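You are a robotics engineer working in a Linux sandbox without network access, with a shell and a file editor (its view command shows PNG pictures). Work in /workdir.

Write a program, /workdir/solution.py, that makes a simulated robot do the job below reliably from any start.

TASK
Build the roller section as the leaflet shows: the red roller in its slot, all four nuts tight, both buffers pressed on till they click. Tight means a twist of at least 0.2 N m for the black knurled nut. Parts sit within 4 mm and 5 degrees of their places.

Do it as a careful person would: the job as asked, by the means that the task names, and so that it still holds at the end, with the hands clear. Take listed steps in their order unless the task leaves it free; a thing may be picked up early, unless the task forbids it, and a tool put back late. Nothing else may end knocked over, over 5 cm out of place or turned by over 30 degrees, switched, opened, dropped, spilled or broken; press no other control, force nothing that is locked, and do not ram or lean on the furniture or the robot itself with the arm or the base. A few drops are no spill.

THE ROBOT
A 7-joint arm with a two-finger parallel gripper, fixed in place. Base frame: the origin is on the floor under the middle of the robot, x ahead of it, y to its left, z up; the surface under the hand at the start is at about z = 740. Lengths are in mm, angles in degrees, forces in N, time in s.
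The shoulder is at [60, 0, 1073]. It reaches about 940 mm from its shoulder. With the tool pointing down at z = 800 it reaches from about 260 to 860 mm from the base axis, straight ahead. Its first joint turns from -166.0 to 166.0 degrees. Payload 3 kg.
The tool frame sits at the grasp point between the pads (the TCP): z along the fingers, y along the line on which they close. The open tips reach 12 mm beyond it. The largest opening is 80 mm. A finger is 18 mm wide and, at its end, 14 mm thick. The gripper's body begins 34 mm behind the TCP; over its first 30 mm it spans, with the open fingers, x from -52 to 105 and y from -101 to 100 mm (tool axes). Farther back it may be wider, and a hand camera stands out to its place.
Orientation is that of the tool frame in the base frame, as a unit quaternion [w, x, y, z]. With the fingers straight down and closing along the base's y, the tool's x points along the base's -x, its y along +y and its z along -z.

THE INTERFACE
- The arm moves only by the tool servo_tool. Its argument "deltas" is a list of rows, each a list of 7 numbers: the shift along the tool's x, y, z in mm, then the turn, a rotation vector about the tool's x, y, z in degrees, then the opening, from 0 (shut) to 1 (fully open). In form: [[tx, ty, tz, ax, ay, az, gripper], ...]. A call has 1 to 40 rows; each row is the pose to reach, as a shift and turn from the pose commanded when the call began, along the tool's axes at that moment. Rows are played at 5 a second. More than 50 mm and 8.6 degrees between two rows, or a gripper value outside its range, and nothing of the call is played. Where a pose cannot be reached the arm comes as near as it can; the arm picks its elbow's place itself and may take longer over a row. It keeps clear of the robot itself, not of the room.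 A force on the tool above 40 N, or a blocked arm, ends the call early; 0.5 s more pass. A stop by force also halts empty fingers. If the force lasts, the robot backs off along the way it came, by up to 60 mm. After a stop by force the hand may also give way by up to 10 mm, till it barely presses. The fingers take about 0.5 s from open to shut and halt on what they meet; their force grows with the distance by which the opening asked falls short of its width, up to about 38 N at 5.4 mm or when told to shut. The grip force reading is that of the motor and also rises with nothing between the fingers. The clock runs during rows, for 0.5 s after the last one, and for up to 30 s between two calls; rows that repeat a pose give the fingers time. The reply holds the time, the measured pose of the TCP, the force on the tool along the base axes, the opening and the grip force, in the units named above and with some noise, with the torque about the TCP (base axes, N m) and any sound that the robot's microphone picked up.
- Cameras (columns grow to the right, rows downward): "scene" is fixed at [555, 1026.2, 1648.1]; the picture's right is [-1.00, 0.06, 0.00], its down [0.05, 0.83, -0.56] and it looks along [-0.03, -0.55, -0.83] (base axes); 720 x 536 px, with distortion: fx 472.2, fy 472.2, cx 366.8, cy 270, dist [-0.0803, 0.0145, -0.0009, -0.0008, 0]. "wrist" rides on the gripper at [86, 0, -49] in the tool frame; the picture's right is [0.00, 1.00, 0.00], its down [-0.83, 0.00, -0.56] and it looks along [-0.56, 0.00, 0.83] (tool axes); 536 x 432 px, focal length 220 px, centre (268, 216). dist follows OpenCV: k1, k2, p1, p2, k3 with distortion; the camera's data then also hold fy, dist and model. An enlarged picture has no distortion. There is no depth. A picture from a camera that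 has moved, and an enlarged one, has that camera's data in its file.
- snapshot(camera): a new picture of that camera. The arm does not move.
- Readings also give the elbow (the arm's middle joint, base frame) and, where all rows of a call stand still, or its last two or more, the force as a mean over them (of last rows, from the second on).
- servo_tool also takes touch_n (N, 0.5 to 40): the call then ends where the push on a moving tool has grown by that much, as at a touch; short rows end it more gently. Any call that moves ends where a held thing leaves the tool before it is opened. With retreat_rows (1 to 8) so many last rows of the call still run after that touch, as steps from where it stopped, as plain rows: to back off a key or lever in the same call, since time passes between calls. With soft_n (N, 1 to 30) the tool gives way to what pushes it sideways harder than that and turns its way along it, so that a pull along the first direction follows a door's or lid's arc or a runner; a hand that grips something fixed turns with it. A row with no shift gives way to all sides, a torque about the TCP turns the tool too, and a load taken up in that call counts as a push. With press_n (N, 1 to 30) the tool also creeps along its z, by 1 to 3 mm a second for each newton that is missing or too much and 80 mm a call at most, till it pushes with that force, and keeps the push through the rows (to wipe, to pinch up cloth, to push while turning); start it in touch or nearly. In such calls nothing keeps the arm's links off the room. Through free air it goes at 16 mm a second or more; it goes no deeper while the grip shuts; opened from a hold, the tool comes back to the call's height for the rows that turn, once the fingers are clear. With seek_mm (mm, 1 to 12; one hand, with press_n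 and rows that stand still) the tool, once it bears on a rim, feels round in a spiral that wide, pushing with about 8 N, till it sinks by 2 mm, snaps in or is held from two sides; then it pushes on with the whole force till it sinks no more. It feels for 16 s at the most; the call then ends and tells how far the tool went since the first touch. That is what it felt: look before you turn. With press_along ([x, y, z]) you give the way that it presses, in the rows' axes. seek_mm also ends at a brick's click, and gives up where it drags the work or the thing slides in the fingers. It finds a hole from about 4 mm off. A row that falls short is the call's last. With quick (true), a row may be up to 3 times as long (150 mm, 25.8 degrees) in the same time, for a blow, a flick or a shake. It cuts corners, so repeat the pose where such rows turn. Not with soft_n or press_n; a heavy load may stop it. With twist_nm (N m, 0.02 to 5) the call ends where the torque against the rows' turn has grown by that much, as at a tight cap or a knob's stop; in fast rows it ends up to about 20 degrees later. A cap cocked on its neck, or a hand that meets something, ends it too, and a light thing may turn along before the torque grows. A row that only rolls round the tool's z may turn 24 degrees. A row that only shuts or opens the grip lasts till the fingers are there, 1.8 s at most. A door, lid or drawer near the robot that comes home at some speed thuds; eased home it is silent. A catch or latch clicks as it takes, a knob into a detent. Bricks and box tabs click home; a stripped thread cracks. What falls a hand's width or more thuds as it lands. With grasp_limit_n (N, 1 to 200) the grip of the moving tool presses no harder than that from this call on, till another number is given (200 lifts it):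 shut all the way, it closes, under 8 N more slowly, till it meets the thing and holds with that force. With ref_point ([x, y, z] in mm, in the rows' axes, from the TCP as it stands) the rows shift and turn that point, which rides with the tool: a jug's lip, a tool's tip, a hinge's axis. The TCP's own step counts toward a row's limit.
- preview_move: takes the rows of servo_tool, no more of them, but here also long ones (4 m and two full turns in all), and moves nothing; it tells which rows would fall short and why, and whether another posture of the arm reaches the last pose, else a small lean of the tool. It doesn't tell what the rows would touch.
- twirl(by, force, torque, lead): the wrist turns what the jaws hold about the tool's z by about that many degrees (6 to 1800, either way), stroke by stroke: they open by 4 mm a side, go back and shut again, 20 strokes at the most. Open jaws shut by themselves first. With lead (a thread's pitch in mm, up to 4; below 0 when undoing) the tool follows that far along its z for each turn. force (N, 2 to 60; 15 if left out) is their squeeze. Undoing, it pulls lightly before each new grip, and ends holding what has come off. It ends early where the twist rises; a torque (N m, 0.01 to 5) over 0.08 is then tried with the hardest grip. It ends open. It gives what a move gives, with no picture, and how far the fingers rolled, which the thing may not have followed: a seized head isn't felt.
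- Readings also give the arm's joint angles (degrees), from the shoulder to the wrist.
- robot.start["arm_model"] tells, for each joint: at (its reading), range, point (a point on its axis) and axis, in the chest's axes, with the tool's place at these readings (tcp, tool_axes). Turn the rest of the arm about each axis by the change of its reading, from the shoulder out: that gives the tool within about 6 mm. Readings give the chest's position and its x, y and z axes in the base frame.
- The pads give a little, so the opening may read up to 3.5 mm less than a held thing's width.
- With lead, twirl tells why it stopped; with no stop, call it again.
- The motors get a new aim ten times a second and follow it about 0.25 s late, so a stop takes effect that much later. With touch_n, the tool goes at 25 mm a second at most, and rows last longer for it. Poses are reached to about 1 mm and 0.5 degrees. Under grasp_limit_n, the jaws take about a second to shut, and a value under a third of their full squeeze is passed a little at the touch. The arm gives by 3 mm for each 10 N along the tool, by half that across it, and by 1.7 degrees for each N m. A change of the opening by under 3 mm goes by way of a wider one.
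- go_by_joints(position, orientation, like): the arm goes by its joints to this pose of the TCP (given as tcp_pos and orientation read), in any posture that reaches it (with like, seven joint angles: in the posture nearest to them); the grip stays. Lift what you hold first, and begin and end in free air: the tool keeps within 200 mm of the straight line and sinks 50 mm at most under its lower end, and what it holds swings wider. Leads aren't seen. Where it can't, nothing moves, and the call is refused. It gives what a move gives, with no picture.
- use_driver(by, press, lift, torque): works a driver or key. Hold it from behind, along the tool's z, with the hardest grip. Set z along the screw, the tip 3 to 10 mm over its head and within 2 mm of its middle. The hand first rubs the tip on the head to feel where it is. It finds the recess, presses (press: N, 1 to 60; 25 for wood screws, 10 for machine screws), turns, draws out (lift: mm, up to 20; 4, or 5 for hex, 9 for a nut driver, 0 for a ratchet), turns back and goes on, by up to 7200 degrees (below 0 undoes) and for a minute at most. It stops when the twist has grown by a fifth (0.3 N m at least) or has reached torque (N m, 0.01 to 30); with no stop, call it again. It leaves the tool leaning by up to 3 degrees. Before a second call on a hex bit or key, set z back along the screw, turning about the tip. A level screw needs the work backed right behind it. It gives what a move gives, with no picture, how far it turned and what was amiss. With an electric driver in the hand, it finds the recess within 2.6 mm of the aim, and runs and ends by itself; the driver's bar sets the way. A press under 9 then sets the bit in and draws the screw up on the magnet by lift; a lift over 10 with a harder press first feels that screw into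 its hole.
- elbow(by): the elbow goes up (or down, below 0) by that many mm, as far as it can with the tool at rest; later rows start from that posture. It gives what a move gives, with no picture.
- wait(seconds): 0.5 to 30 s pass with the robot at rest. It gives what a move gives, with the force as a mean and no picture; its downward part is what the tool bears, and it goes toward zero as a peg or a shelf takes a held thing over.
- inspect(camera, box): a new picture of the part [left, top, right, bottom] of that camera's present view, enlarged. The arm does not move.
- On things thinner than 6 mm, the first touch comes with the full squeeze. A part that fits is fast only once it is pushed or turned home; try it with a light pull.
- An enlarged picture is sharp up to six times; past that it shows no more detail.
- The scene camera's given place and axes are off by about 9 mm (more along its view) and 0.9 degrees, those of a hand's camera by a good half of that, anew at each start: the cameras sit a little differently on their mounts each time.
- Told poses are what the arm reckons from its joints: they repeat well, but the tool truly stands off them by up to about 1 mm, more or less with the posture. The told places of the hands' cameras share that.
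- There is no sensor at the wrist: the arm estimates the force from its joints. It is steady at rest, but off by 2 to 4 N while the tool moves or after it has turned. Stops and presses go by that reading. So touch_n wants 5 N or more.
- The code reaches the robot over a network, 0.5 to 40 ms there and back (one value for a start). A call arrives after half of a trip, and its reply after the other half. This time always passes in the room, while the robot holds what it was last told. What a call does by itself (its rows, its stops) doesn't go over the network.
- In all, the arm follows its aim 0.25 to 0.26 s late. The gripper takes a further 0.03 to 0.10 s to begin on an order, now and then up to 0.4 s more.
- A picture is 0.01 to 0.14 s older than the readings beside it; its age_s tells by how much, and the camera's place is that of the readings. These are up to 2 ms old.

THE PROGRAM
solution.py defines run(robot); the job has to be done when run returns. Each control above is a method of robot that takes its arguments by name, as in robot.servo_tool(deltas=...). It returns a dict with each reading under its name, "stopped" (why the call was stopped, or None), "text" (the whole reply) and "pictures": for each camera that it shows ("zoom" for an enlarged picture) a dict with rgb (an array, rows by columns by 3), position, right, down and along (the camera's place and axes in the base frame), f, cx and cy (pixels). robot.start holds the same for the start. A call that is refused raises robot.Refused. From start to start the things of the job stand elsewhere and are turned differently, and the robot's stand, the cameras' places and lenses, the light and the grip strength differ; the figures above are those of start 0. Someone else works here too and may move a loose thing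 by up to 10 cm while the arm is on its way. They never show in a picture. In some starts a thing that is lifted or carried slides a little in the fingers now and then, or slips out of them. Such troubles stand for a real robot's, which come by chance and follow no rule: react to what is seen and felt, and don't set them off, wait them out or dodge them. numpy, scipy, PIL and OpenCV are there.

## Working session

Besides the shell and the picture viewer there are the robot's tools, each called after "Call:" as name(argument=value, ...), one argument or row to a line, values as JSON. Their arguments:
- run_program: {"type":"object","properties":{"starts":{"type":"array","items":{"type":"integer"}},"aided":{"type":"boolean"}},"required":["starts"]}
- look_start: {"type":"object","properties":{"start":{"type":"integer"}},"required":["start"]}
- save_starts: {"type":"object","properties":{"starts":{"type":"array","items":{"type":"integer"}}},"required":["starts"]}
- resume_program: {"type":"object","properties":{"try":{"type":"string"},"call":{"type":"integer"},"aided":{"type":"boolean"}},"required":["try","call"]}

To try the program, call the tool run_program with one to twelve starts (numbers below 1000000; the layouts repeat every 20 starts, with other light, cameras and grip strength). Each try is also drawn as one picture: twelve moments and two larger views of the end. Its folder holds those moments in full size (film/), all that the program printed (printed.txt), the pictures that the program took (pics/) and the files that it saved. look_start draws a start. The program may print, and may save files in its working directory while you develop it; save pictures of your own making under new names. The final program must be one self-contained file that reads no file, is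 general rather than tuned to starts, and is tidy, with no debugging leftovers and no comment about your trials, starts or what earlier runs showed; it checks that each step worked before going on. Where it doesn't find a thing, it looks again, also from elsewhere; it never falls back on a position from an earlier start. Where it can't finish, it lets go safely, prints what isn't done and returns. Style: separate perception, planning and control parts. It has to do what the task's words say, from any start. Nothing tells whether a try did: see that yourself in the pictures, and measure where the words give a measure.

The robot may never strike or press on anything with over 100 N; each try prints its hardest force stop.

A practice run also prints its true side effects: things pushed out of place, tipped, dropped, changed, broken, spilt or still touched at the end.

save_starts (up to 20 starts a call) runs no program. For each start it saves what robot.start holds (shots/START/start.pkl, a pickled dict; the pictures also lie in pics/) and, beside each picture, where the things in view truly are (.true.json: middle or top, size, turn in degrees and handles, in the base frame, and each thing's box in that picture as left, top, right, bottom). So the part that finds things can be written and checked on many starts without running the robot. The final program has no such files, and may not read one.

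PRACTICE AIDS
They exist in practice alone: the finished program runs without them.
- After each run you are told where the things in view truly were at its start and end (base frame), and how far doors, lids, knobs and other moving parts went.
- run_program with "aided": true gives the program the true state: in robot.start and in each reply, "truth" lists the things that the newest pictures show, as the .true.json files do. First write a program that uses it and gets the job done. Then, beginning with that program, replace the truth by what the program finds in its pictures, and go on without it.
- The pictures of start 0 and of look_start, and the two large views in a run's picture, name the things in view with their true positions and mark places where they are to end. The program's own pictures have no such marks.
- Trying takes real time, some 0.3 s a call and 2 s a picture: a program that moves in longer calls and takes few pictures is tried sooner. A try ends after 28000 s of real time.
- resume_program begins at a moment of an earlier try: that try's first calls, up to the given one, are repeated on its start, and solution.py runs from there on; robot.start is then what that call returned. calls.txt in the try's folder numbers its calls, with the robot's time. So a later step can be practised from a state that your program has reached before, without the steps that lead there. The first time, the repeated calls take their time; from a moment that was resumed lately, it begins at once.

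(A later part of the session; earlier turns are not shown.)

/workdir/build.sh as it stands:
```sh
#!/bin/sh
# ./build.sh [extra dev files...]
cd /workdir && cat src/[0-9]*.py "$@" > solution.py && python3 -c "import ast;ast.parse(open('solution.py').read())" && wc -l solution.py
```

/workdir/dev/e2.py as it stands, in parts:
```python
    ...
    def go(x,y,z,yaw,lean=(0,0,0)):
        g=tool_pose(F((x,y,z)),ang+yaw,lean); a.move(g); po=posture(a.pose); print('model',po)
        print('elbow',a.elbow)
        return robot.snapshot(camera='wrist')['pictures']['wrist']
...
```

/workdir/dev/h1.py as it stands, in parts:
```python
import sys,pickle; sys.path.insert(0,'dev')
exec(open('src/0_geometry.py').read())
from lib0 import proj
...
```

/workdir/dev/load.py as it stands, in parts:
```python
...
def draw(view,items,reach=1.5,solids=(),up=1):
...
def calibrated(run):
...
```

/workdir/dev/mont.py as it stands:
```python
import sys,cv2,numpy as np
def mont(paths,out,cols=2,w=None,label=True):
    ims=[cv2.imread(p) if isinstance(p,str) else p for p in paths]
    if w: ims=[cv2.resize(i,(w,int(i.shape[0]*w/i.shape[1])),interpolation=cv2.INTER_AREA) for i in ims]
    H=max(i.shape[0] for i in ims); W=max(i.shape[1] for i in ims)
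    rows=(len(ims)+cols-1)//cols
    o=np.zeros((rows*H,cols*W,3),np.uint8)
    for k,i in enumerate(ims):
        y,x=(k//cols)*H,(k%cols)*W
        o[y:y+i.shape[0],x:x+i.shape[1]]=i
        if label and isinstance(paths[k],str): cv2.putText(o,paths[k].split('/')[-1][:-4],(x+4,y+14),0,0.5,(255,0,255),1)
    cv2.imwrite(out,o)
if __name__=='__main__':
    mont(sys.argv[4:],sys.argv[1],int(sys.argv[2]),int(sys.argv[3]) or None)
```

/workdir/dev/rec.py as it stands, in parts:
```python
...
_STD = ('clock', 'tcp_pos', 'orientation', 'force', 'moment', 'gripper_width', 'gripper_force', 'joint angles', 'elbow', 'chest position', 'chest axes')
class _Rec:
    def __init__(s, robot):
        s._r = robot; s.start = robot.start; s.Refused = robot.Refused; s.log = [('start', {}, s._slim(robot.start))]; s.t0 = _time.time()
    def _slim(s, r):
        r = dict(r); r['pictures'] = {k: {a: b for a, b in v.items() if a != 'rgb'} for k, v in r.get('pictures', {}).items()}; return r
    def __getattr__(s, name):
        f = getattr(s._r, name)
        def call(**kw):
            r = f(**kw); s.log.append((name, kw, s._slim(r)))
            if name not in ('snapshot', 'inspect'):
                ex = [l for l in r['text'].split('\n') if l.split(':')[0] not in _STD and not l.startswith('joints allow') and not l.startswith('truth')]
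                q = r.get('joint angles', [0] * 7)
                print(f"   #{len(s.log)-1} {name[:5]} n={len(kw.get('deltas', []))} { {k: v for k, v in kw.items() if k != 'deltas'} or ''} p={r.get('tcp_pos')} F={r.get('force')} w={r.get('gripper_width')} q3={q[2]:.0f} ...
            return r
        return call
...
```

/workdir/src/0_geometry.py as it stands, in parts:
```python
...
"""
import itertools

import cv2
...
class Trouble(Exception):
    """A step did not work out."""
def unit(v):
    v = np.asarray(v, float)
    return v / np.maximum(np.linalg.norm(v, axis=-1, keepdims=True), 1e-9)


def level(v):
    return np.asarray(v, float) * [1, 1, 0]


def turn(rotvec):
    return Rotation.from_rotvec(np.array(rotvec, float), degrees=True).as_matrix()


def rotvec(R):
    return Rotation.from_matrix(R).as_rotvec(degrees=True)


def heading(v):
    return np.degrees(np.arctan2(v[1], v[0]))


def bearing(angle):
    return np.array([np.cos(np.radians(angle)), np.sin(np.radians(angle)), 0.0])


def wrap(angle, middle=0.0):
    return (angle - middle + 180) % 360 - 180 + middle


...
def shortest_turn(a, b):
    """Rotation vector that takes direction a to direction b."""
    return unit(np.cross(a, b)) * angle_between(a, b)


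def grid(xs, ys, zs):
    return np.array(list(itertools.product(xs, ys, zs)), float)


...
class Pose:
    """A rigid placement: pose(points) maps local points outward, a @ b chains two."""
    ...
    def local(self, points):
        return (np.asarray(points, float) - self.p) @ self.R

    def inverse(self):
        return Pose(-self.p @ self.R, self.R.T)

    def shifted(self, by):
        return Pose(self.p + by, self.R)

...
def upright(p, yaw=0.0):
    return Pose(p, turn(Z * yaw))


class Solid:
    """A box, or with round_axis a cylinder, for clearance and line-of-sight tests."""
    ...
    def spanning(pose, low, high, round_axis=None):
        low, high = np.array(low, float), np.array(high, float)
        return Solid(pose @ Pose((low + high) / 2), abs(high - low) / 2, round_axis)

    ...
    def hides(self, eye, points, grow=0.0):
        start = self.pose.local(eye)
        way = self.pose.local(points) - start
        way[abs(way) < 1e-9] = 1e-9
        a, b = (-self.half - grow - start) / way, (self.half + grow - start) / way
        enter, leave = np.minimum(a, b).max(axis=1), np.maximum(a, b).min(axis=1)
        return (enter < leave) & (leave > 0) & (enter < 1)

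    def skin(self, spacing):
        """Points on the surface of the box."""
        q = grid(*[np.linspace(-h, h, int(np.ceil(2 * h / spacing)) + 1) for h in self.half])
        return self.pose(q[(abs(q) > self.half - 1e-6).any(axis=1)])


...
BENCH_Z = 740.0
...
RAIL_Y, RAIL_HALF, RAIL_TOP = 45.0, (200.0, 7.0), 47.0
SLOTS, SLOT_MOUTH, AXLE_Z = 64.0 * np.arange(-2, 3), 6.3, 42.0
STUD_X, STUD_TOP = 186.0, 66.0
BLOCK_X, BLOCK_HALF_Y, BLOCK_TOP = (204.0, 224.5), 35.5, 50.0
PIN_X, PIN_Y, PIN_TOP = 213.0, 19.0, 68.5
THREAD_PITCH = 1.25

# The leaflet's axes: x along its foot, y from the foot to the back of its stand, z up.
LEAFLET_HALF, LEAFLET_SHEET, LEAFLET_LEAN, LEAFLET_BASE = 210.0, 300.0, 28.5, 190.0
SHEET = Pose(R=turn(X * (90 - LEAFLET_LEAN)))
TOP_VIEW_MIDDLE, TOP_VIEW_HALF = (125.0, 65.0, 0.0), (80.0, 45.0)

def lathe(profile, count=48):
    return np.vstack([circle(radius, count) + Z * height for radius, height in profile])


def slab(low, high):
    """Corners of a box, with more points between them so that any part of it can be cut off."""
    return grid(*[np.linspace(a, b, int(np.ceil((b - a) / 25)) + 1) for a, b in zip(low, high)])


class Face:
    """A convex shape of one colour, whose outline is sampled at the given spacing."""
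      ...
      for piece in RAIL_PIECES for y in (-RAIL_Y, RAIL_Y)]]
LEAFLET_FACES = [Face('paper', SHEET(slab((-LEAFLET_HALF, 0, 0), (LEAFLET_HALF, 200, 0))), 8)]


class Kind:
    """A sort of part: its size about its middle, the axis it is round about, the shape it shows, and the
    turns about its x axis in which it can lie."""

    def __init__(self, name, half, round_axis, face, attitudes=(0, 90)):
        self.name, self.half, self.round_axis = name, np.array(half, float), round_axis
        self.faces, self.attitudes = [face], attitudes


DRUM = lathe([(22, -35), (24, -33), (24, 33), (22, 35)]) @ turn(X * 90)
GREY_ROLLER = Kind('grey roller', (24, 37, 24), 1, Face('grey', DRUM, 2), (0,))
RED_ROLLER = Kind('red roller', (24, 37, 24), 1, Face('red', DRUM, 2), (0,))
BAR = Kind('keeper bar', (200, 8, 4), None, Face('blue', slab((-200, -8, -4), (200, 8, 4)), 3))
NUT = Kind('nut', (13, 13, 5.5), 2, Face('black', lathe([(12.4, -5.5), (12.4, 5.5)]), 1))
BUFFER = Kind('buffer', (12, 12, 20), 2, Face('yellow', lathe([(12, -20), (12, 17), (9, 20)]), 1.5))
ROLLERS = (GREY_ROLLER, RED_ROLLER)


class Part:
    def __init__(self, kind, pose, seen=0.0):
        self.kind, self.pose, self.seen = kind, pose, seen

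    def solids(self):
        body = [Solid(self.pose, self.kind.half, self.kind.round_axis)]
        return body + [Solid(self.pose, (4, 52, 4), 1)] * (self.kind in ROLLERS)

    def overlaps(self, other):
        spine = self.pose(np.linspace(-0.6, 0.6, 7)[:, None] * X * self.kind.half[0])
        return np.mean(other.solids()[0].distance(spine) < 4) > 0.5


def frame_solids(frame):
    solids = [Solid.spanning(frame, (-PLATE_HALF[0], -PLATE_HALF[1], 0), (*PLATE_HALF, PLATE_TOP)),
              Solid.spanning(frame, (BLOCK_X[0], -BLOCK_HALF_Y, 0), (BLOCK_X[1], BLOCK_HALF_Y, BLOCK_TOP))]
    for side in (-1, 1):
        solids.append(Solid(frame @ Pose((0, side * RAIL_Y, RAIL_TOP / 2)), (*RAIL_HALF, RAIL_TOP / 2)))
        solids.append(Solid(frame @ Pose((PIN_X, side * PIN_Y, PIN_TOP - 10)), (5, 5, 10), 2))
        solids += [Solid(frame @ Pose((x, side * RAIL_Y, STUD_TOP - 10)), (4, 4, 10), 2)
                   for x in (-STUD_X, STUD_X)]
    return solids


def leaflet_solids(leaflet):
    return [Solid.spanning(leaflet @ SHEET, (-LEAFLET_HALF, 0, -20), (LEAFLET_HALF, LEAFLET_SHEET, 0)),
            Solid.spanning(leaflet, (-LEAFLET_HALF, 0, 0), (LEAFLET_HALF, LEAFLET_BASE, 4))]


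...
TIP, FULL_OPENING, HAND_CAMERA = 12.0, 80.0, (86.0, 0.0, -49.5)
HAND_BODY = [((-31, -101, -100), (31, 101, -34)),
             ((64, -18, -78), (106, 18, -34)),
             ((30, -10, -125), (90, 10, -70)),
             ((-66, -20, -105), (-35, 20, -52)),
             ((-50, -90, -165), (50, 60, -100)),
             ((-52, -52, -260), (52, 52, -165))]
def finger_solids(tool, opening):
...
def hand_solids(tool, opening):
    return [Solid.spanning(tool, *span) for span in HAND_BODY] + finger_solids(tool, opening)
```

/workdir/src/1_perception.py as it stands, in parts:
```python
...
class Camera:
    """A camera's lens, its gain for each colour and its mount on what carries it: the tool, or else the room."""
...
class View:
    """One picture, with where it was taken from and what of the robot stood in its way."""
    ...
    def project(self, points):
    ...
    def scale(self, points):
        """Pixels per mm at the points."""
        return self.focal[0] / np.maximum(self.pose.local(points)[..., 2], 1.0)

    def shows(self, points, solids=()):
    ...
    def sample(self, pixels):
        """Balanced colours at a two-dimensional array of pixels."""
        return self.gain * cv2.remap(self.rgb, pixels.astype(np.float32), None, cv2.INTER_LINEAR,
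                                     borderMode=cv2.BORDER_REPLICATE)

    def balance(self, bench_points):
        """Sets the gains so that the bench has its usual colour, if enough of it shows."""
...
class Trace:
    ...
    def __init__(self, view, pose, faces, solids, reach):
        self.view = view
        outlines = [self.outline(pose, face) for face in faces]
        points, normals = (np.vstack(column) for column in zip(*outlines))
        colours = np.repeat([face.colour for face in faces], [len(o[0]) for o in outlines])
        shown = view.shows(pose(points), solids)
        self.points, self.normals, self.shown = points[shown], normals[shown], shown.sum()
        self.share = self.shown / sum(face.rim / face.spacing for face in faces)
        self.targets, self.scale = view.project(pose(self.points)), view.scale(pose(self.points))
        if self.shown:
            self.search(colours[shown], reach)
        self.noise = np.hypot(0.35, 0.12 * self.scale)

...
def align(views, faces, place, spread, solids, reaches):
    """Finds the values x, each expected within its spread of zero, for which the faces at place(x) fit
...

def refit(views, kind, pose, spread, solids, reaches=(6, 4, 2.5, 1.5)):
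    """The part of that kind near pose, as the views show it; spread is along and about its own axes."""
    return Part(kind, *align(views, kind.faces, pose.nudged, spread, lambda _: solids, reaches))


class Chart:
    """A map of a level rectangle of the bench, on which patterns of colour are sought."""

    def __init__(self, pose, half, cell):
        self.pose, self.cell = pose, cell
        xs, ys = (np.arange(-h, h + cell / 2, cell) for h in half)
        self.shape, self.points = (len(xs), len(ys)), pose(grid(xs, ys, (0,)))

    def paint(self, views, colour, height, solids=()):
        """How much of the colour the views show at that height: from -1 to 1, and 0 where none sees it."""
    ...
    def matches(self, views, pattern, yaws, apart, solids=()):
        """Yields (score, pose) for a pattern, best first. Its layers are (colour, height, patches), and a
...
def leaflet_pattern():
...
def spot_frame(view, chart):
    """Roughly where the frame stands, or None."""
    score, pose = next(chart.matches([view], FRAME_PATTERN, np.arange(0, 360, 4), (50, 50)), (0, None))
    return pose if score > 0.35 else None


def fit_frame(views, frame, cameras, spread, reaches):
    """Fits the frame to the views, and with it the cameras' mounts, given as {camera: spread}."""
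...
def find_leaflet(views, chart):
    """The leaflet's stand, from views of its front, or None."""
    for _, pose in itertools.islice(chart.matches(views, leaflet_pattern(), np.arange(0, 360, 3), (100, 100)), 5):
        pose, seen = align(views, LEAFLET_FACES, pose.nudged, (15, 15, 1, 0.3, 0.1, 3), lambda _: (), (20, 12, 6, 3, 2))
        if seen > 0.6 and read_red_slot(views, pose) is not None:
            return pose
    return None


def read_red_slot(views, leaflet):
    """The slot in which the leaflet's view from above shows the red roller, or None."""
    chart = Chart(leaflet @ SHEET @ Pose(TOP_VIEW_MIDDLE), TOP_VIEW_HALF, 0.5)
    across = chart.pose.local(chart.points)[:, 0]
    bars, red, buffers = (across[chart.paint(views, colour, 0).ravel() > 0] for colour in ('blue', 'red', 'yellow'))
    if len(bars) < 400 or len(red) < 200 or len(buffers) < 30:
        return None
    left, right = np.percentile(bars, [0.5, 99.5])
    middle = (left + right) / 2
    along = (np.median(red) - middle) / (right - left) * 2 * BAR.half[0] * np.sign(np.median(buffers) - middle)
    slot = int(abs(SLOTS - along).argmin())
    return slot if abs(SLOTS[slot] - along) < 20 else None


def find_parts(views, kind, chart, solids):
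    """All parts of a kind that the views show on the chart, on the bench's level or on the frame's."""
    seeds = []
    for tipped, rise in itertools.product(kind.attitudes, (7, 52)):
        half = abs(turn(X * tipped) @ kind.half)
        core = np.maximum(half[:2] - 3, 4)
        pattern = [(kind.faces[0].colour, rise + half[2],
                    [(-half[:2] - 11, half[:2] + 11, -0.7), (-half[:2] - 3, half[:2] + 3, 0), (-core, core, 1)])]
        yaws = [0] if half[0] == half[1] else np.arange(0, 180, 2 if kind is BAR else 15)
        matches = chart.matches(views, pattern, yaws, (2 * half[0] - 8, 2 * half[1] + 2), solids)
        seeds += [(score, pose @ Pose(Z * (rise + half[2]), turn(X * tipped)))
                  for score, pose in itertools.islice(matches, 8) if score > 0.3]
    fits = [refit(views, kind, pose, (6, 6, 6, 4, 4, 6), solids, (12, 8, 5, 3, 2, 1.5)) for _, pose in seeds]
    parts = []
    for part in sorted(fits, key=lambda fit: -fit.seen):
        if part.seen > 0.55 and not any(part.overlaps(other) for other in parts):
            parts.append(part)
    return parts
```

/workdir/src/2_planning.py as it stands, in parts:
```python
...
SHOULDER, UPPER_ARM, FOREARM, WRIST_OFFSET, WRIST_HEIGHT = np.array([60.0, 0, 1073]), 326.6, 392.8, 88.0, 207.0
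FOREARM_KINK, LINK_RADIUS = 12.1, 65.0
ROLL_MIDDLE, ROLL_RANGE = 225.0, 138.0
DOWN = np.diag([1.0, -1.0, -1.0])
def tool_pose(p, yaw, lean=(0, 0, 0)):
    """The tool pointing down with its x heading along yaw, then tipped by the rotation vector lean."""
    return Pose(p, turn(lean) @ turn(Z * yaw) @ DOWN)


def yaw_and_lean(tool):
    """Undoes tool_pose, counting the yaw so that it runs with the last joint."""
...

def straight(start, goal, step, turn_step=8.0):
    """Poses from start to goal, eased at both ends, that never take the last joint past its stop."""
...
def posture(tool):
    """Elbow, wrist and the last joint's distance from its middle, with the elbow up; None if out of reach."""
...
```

```bash
cd /workdir/dev && cat > c6.py <<'E'
from load import *
from mont import mont
ims=[]
for run in ['009_start12','009_start13']:
    log,cams,V,P,sup=calibrated(run)
    sv=[v for v in V if not v.zoom and v.camera.name=='wrist'][:3]; zz=[v for v in V if v.zoom][0]
    ch=Chart(P,(500,500),6)
    for k,(sc,pose) in enumerate(itertools.islice(ch.matches(sv,leaflet_pattern(),np.arange(0,360,3),(100,100)),3)):
        L,seen=align(sv,LEAFLET_FACES,pose.nudged,(15,15,1,.3,.1,3),lambda _:(),(20,12,6,3,2))
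        print(sc,P.local(pose.p),P.local(L.p),heading(L.x)-heading(P.x),seen,read_red_slot(sv,L))
        if k==0:
            ims+=[draw(v,[(L,LEAFLET_FACES)],3) for v in sv]
            c=Chart(L@SHEET@Pose((0,150,0)),(230,170),.8); im=zz.sample(zz.project(c.points).reshape(*c.shape,2)); ims.append(np.clip(np.rot90(im)[...,::-1]*190,0,255).astype(np.uint8))
mont(ims,'../pics/a.png',4,480)
E
python3 c6.py
```

```text
0.6989691 [ 34. 208.   0.] [ 38.56 212.6    2.14] -1.440556871381176 0.76 None
0.51882565 [-86. 244.  -0.] [-96.71 245.19   0.15] -24.619592818730325 0.17955801104972377 None
0.45030752 [190. 316.   0.] [187.13 325.05  -0.52] -1.7760251004890506 0.34818941504178275 None
0.7208707 [ 22. 220.  -0.] [ 19.66 220.34   1.8 ] 0.233516994259503 0.6932153392330384 None
0.5040018 [-110.  256.   -0.] [-118.12  250.61    0.11] -22.390684397366243 0.19020172910662825 None
0.45113665 [ 34. 334.  -0.] [ 23.26 339.42   0.13] -9.619899124247667 0.17337461300309598 None
```

View /workdir/pics/a.png

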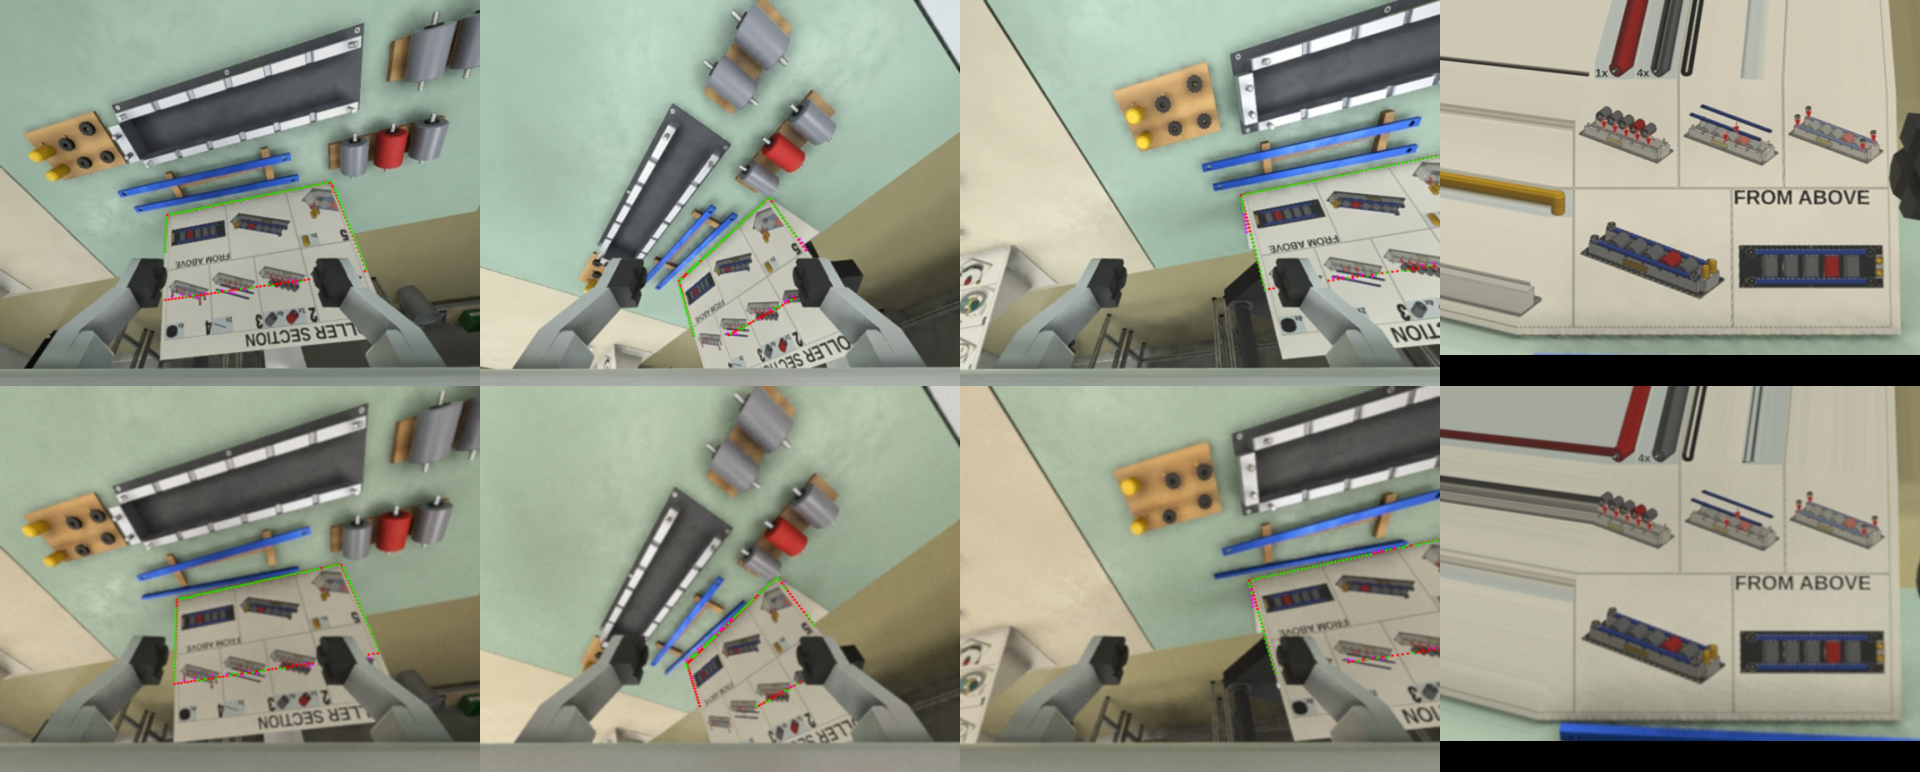

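```bash
cd /workdir && python3 - <<'E'
p='src/0_geometry.py'; s=open(p).read()
s=s.replace("TOP_VIEW_MIDDLE, TOP_VIEW_HALF = (125.0, 65.0, 0.0), (80.0, 45.0)","TOP_VIEW_MIDDLE, TOP_VIEW_HALF = (128.0, 68.0, 0.0), (76.0, 40.0)")
s=s.replace("slab((-LEAFLET_HALF, 0, 0), (LEAFLET_HALF, 200, 0))","slab((-LEAFLET_HALF, 3, 0), (LEAFLET_HALF, LEAFLET_SHEET, 0))")
open(p,'w').write(s)
p='src/1_perception.py'; s=open(p).read()
s=s.replace("if seen > 0.6 and read_red_slot(views, pose) is not None:","if seen > 0.55:")
s=s.replace("    if len(bars) < 400 or len(red) < 200 or len(buffers) < 30:","    print(len(bars),len(red),len(buffers))\n    if len(bars) < 400 or len(red) < 200 or len(buffers) < 30:")
open(p,'w').write(s)
E
cd dev; python3 c5.py
```

```text
009_start12 (np.float64(0.9541160593792173), np.float64(0.9755671902268761))
2008 875 0
3608 1052 151
 leaflet [ 40.38 304.13 134.4 ] -1.4 [-0.01  0.04 -1.36] [array([ 39.75, 306.19, 133.  ])] None 3 t 3.2
   grey roller 5 t 1.3: [-0.2 -0.4 -0.1] 0.78 tilt -1; [-0.4  0.8  1. ] 0.74 tilt 3; [0.1 0.2 0.6] 0.73 tilt -0; [-0.8 -0.1 -0.3] 0.68 tilt -0; [-112.1 -150.4   41.9] 0.58 tilt -3; 
   red roller 1 t 0.8: [-0.7 -0.  -0.4] 0.93 tilt -0; 
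   keeper bar 4 t 7.4: [ 1.   5.1 -3.9] 0.94 tilt 84; [ 0.1  0.9 -1.4] 0.94 tilt 1; [ 2.4 -5.6 11.9] 0.92 tilt 2; [ 10.8 -16.   26.2] 0.85 tilt 4; 
   nut 11 t 2.2: [ 1.2 -0.4  0.8] 1.00 tilt 4; [0.3 0.3 0.6] 1.00 tilt 2; [1.5 0.  0.7] 1.00 tilt 7; [ 1.1 -0.4  0.8] 0.95 tilt 6; [ 2.7 73.6 31.9] 0.86 tilt 6; [  8.4 -31.3  -6.7] 0.72 tilt 85; [118.1  73.7  40.5] 0.65 tilt 79; [ -9.9 -29.7  -6.4] 0.63 tilt 93; [137.7 -60.  -17.3] 0.57 tilt 85; [ 2.9 74.8 48.8] 0.56 tilt 81; [  7.3 -31.5  -7.6] 0.55 tilt 88; 
   buffer 2 t 1.6: [ 1.   0.3 -0.1] 1.00 tilt 1; [1.  0.1 0.2] 0.96 tilt 1; 
009_start13 (np.float64(0.9214687751273117), np.float64(0.9712713936430318))
19 848 0
3408 997 95
 leaflet [ 19.52 312.32 133.34] 0.3 [-0.25  0.04  0.32] [array([ 19.24, 313.97, 133.  ])] None 3 t 3.3
   grey roller 5 t 1.2: [-1.   1.7 -1. ] 0.72 tilt -1; [-0.4 -0.6 -0.2] 0.72 tilt -1; [-0.1  0.5  0.5] 0.68 tilt -1; [-1.   0.1  0. ] 0.63 tilt -1; [-13.7 -33.1  41.1] 0.61 tilt -11; 
   red roller 1 t 0.8: [-0.9 -1.2  0.1] 0.84 tilt -2; 
   keeper bar 3 t 7.5: [ 0.1 -0.8  4.6] 0.95 tilt 20; [ 0.4  2.  -1.3] 0.94 tilt 87; [ -1.1 -13.7  23.5] 0.75 tilt 15; 
   nut 10 t 2.1: [-0.3 -0.6  1.4] 0.98 tilt 8; [ 0.1 -0.1  1.2] 0.95 tilt 7; [-0.2 -0.1  0.9] 0.92 tilt 2; [ 0.2 -0.   1.5] 0.85 tilt 5; [-19.6  59.   41.2] 0.79 tilt 4; [  8.  -31.4   4.8] 0.64 tilt 78; [86.2 52.  65.1] 0.62 tilt 83; [-20.6  50.1  51.5] 0.57 tilt 98; [83.1 53.6 48.1] 0.57 tilt 4; [  9.5 -33.8   1.5] 0.56 tilt 82; 
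   buffer 2 t 1.6: [ 1.  -0.1  0.5] 0.99 tilt 1; [0.4 0.1 0.1] 0.99 tilt 2; 
009_start18 (np.float64(0.9050493962678375), np.float64(0.9807583474816073))
1494 853 0
3540 1019 125
 leaflet [-22.63 312.2  136.99] 0.2 [ 0.24 -0.01  0.23] [array([-21.07, 314.68, 133.  ])] None 3 t 3.3
   grey roller 5 t 1.3: [-0.4  0.1 -4.6] 0.84 tilt 1; [-0.2 -0.5 -0.5] 0.72 tilt 0; [0.3 0.7 0.3] 0.67 tilt 0; [-0.6 -0.1 -0.4] 0.64 tilt -0; [-125.2 -176.3   42.7] 0.57 tilt 1; 
   red roller 1 t 0.8: [-0.5 -0.4  0. ] 0.84 tilt -1; 
   keeper bar 5 t 7.3: [ 0.3  4.4 -2.6] 0.94 tilt 95; [ 1.2  2.3 -0.4] 0.94 tilt 90; [ 4.7 -6.9 17.9] 0.89 tilt 87; [-24.2 -12.4  21.7] 0.85 tilt 96; [-17.2  -4.8   8. ] 0.82 tilt 4; 
   nut 9 t 2.2: [ 1.1 -0.2  2.1] 1.00 tilt 6; [0.2 0.2 2.1] 0.99 tilt 9; [-55.9  70.7  37.6] 0.89 tilt 7; [ 0.8 -0.7  2.3] 0.72 tilt 84; [1. 0. 1.] 0.69 tilt 99; [  8.7 -30.   -7.6] 0.63 tilt 81; [50.4 65.6 46.2] 0.60 tilt 84; [  8.3 -31.7   2.1] 0.59 tilt 82; [ -75.8 -176.3    3.9] 0.59 tilt 85; 
   buffer 2 t 1.5: [0.6 0.4 1. ] 0.96 tilt 1; [ 0.7 -0.4  1.1] 0.93 tilt 2; 
009_start19 (np.float64(0.9193678006964907), np.float64(0.9598136284216657))
70 832 0
3341 1010 92
 leaflet [ -0.39 308.3  132.82] -0.1 [-0.31 -0.06 -0.09] [array([  0.15, 309.02, 133.  ])] None 3 t 2.9
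   grey roller 4 t 1.2: [-0.6  1.2 -1.5] 0.70 tilt -1; [-0.  -0.5 -0.7] 0.66 tilt -2; [ 0.4  0.2 -0. ] 0.60 tilt -2; [-0.5 -0.8 -0.2] 0.57 tilt -0; 
   red roller 1 t 0.9: [-1.4 -0.2 -0.5] 0.87 tilt -0; 
   keeper bar 6 t 7.0: [ 0.2 -0.2 -0.2] 0.95 tilt 1; [-17.1  -4.5  11.8] 0.94 tilt 11; [ 0.9  1.1 -2. ] 0.90 tilt 1; [-28.6 -10.1  22.3] 0.88 tilt 94; [-34.9 -21.4  33.8] 0.84 tilt 5; [-44.6 -28.   43.8] 0.78 tilt 89; 
   nut 12 t 2.1: [-0.2 -0.   1.3] 0.98 tilt 8; [0.5 0.3 0.6] 0.97 tilt 2; [-0.1 -0.4  1.4] 0.97 tilt 7; [ 0.3 -0.3  1.1] 0.93 tilt 5; [-23.3 -45.9  31.5] 0.78 tilt 96; [136.8  65.8  61.1] 0.70 tilt 83; [22.2 55.6 50.6] 0.65 tilt 4; [ 13.1 -29.6  -7.7] 0.60 tilt 85; [  5.9 -29.5  -6.3] 0.60 tilt 83; [ -46.1 -179.2   -6.1] 0.59 tilt 97; [ -7.5 -30.8  -8.9] 0.58 tilt 96; [19.9 59.5 63.4] 0.57 tilt 80; 
   buffer 2 t 1.5: [ 0.5 -0.4  0.9] 1.00 tilt 2; [ 0.1 -0.4  1.1] 0.99 tilt 2; 
```

View /workdir/pics/a.png

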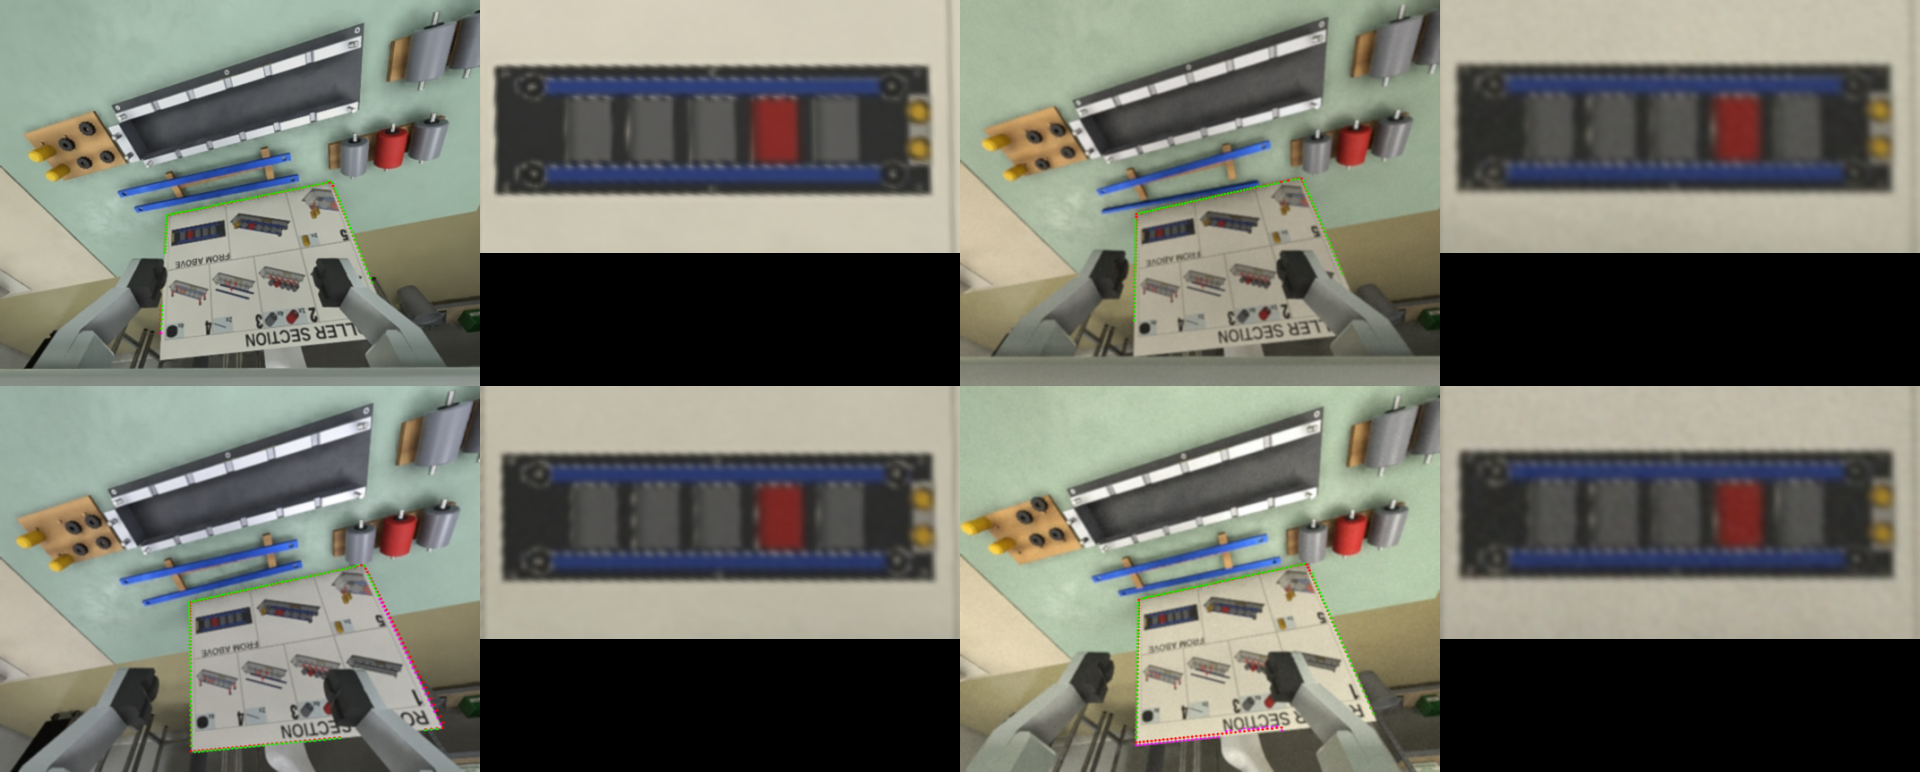

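```bash
cd /workdir && python3 - <<'E'
p='src/1_perception.py'; s=open(p).read()
s=s.replace("    print(len(bars),len(red),len(buffers))\n","")
s=s.replace("(right - left) * 2 * BAR.half[0] * np.sign","(right - left) * 2 * (STUD_X - NUT.half[0]) * np.sign")
s=s.replace("self.noise = np.hypot(0.35, 0.12 * self.scale)","self.noise = np.hypot(0.35, (0.12 if view.camera.on_hand else 0.3) * self.scale)")
a=s.index("def find_parts(")
s=s[:a]+'''def find_parts(views, kind, count, chart, world):
    """Up to count loose parts of a kind on the chart. The usual ways for them to lie are tried first."""
    parts, screens = [], leaflet_solids(world.leaflet) + [s for part in world.fitted for s in part.solids()]
    for rise, tipped in itertools.product((7, 52), kind.attitudes):
        if len(parts) >= count:
            break
        half = abs(turn(X * tipped) @ kind.half)
        core = np.maximum(half[:2] - 3, 4)
        pattern = [(kind.faces[0].colour, rise + half[2],
                    [(-half[:2] - 11, half[:2] + 11, -0.7), (-half[:2] - 3, half[:2] + 3, 0), (-core, core, 1)])]
        yaws = [0] if half[0] == half[1] else np.arange(0, 180, 2 if kind is BAR else 15)
        matches = chart.matches(views, pattern, yaws, (2 * half[0] - 8, 2 * half[1] + 2), screens)
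        fits = [refit(views, kind, pose @ Pose(Z * (rise + half[2]), turn(X * tipped)), (6, 5), screens, WIDE)
                for score, pose in itertools.islice(matches, count + 5) if score > 0.25]
        for part in sorted(fits, key=lambda fit: -fit.seen):
            fresh = not any(part.overlaps(other, views) for other in parts + world.fitted if other.kind is kind)
            if part.seen > kind.proof and fresh and world.has_room_for(part):
                parts.append(part)
    return parts[:count]


def measure(views, part, solids):
    """A loose part's pose from close views, trying each way up that it might be."""
    kind = part.kind
    turns = {BAR: (0, 90), BUFFER: (0, 180)}.get(kind, (0,))
    starts = [squared(Part(kind, part.pose @ Pose(R=turn(X * angle))), 45 if kind is BAR else 10) for angle in turns]
    fits = [refit(views, kind, start.pose, (5, 4), solids, WIDE) for start in starts]
    return squared(max(fits, key=lambda fit: fit.seen), 12 if kind is BAR else 4)


def squared(part, within):
    """The part set level, if it is within so many degrees of that; a bar keeps the slope of its length."""
    up = unit(Z - part.pose.x * part.pose.x[2]) if part.kind is BAR else Z
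    tip = min((shortest_turn(axis, up) for axis in (*part.pose.R.T, *-part.pose.R.T)), key=np.linalg.norm)
    return Part(part.kind, part.pose.turned(tip), part.seen) if np.linalg.norm(tip) <= within else part


class Wood:
    """Where the racks, the rest and the tray are."""

    TOP = 12.0

    def __init__(self, views, chart, solids):
        self.chart = chart
        free = (chart.paint(views, 'wood', self.TOP, solids) < 0.2).astype(np.uint8)
        self.gaps = chart.cell * (cv2.distanceTransform(free, cv2.DIST_L2, 3) - 0.5)

    def distance(self, points):
        q = self.chart.pose.local(points)
        cells = np.clip(np.round((q[:, :2] + self.chart.half) / self.chart.cell), 0, np.array(self.chart.shape) - 1)
        return np.maximum(self.gaps[tuple(cells.astype(int).T)], q[:, 2] - self.TOP)
'''
s=s.replace("self.pose, self.cell = pose, cell\n","self.pose, self.half, self.cell = pose, np.array(half), cell\n")
a=s.index("def refit("); b=s.index("class Chart:")
s=s[:a]+'''WIDE, NARROW = (12, 8, 5, 3, 2, 1.5), (4, 2.5, 1.5, 1.2)


def refit(views, kind, pose, doubt, solids, reaches):
    """The part of that kind near pose as the views show it; doubt is how far off pose may be, in mm and degrees."""
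    spread = np.repeat(np.array(doubt, float), 3)
    if kind.round_axis is not None:
        spread[3 + kind.round_axis] = 0
    return Part(kind, *align(views, kind.faces, pose.nudged, spread, lambda _: solids, reaches))


'''+s[b:]
open(p,'w').write(s)

p='src/0_geometry.py'; s=open(p).read()
a=s.index("class Kind:"); b=s.index("def frame_solids")
s=s[:a]+'''class Kind:
    """A sort of part: how many there are, its size about its middle, the axis it is round about, the shape it
    shows, how much of that outline proves it, and the turns about its x axis in which it can lie."""

    def __init__(self, name, count, half, round_axis, face, proof, attitudes):
        self.name, self.count, self.half, self.round_axis = name, count, np.array(half, float), round_axis
        self.faces, self.proof, self.attitudes = [face], proof, attitudes


DRUM = lathe([(22, -35), (24, -33), (24, 33), (22, 35)]) @ turn(X * 90)
GREY_ROLLER = Kind('grey roller', 4, (24, 37, 24), 1, Face('grey', DRUM, 2), 0.45, (0,))
RED_ROLLER = Kind('red roller', 1, (24, 37, 24), 1, Face('red', DRUM, 2), 0.45, (0,))
BAR = Kind('keeper bar', 2, (200, 8, 4), None, Face('blue', slab((-200, -8, -4), (200, 8, 4)), 3), 0.55, (0, 90))
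NUT = Kind('nut', 4, (13, 13, 5.5), 2, Face('black', lathe([(12.4, -5.5), (12.4, 5.5)]), 1), 0.55, (0, 90))
BUFFER = Kind('buffer', 2, (12, 12, 20), 2, Face('yellow', lathe([(12, -20), (12, 17), (9, 20)]), 1.5), 0.55, (0, 90))
ROLLERS = (GREY_ROLLER, RED_ROLLER)
KINDS = (*ROLLERS, BAR, NUT, BUFFER)


class Part:
    """One part where it was seen, with the share of its outline that the pictures bore out."""

    def __init__(self, kind, pose, seen=0.0):
        self.kind, self.pose, self.seen = kind, pose, seen

    def solids(self):
        if self.kind in ROLLERS:
            return [Solid(self.pose, half, 1) for half in ((24, 35, 24), (11, 37, 11), (4, 52, 4))]
        return [Solid(self.pose, self.kind.half, self.kind.round_axis)]

    def corners(self):
        return self.pose(self.kind.faces[0].corners)

    def overlaps(self, other, views):
        """Whether this part stands on the other's line of sight in most of the views."""
        spine = self.pose(np.linspace(-0.6, 0.6, 7)[:, None] * X * self.kind.half[0])
        eyes = [view.pose.p for view in views if view.shows(spine).any()]
        return np.mean([other.solids()[0].hides(eye, 2 * spine - eye) for eye in eyes] or [0]) > 0.4


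'''+s[b:]
s=s.replace("THREAD_PITCH = 1.25\n","THREAD_PITCH, NUT_TRAVEL = 1.25, 6.5\n")
s=s.replace('''    def skin(self, spacing):
        """Points on the surface of the box."""
        q = grid(*[np.linspace(-h, h, int(np.ceil(2 * h / spacing)) + 1) for h in self.half])
        return self.pose(q[(abs(q) > self.half - 1e-6).any(axis=1)])
''','''    def skin(self, spacing):
        """Points on the surface of the box."""
        q = grid(*[np.linspace(-h, h, int(np.ceil(2 * h / spacing)) + 1) for h in self.half])
        return self.pose(q[(abs(q) > self.half - 1e-6).any(axis=1)])
''')
s=s.replace("    return np.array(list(itertools.product(xs, ys, zs)), float)","    return np.stack(np.meshgrid(xs, ys, zs, indexing='ij'), axis=-1).reshape(-1, 3).astype(float)")
s=s.replace("import itertools\n","import functools\nimport itertools\n")
open(p,'w').write(s)
E
cat >> src/2_planning.py <<'E'


@functools.cache
def hand_skin(opening):
    """Points on the hand in the tool's axes, and the room that each of them should keep."""
    body = [Solid.spanning(Pose(), *span).skin(7 if span[1][2] > -60 else 16) for span in HAND_BODY]
    fingers = np.vstack([solid.skin(4) for solid in finger_solids(Pose(), opening)])
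    points = np.vstack([*body, fingers])
    return points, np.where(np.arange(len(points)) < len(points) - len(fingers), 2.5, 0.5)


class World:
    """What is known of the bench: the frame, the leaflet, the wooden holders and the parts."""

    def __init__(self, frame, leaflet):
        self.frame, self.leaflet, self.wood = frame, leaflet, None
        self.loose, self.fitted = [], []

    def solids(self, without=None):
        parts = [solid for part in self.loose + self.fitted if part is not without for solid in part.solids()]
        return frame_solids(self.frame) + leaflet_solids(self.leaflet) + parts

    def gaps(self, points, solids):
        """Each point's distance from the bench and the solids; only small distances are exact."""
        gaps = points[:, 2] - self.frame.p[2]
        middle = points.mean(axis=0)
        radius = np.linalg.norm(points - middle, axis=1).max() + 20
        for solid in solids:
            if solid.distance(middle[None])[0] < radius:
                gaps = np.minimum(gaps, solid.distance(points))
        return gaps

    def has_room_for(self, part):
        """Whether a part could be there: not inside the frame, and not afloat."""
        points = part.pose(0.75 * part.kind.faces[0].corners)
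        fixed = frame_solids(self.frame) + [solid for other in self.fitted for solid in other.solids()]
        resting = part.corners()[:, 2].min() < self.frame.p[2] + 24 or self.gaps(part.corners(), fixed).min() < 5
        return resting and np.mean(self.gaps(points, fixed) < -2.5) < 0.05

    def clearance(self, tool, opening, solids):
        """The room to spare round the hand and the arm; below zero where the pose is not to be taken."""
        arm = posture(tool)
        if arm is None or abs(arm[2]) > ROLL_RANGE:
            return -np.inf
        joints = (SHOULDER, arm[0], arm[1], tool.p - WRIST_HEIGHT * tool.z)
        links = np.vstack([np.linspace(a, b, 15) for a, b in zip(joints, joints[1:])])
        skin, keep = hand_skin(round(opening))
        points = tool(skin)
        gaps = self.gaps(points, solids)
        if self.wood:
            gaps = np.minimum(gaps, self.wood.distance(points))
        return min((gaps - keep).min(), leaflet_solids(self.leaflet)[0].distance(links).min() - LINK_RADIUS)

    def open_approach(self, tool, opening, solids):
        """Whether the hand can come to the pose along its own axis."""
        return all(self.clearance(backed(tool, by), opening, solids) > 0 for by in (0, 12, 35, STANDOFF))

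    def route(self, start, goal, opening, load=None):
        """Poses to pass on the way from start to goal. load is a carried part, posed in the tool's axes."""
        solids = self.solids()

        def room(tool):
            gap = self.clearance(tool, opening, solids)
            return min(gap, self.gaps(tool(load.corners()), solids).min()) if load else gap

        needed = min(8, room(start) - 1, room(goal) - 1)
        turning_place = self.frame.p + 40 * self.leaflet.R @ -Y
        for rise, detour in itertools.product((0, 40, 100, 220), (None, start, goal)):
            height = max(start.p[2], goal.p[2]) + rise
            places = [start] + ([Pose(turning_place, detour.R)] if detour else []) + [goal]
            stops = [start, *[Pose((*place.p[:2], height), place.R) for place in places], goal]
            if all(room(tool) >= needed for a, b in zip(stops, stops[1:]) for tool in straight(a, b, 25)):
                return [b for a, b in zip(stops, stops[1:]) if apart(a, b) > 0.01]
        raise Trouble('there is no clear way for the arm')


STANDOFF = 70.0


def backed(tool, by):
    return tool.shifted(-by * tool.z)


def apart(a, b, lever=57.0):
    """How far two poses differ in mm, with their turn counted at the end of a lever."""
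    return np.linalg.norm(a.p - b.p) + lever * np.radians(np.linalg.norm(rotvec(a.R.T @ b.R)))


class Seat:
    """Where a part belongs, and how far above that it first meets the frame."""

    def __init__(self, name, kind, pose, entry):
        self.name, self.kind, self.pose, self.entry = name, kind, pose, entry


def plan_seats(world, red_slot):
    """The leaflet's steps in order; the bar farther from the leaflet goes on first."""
    frame = world.frame
    sides = (-1, 1) if frame.local(world.leaflet.p)[1] > 0 else (1, -1)
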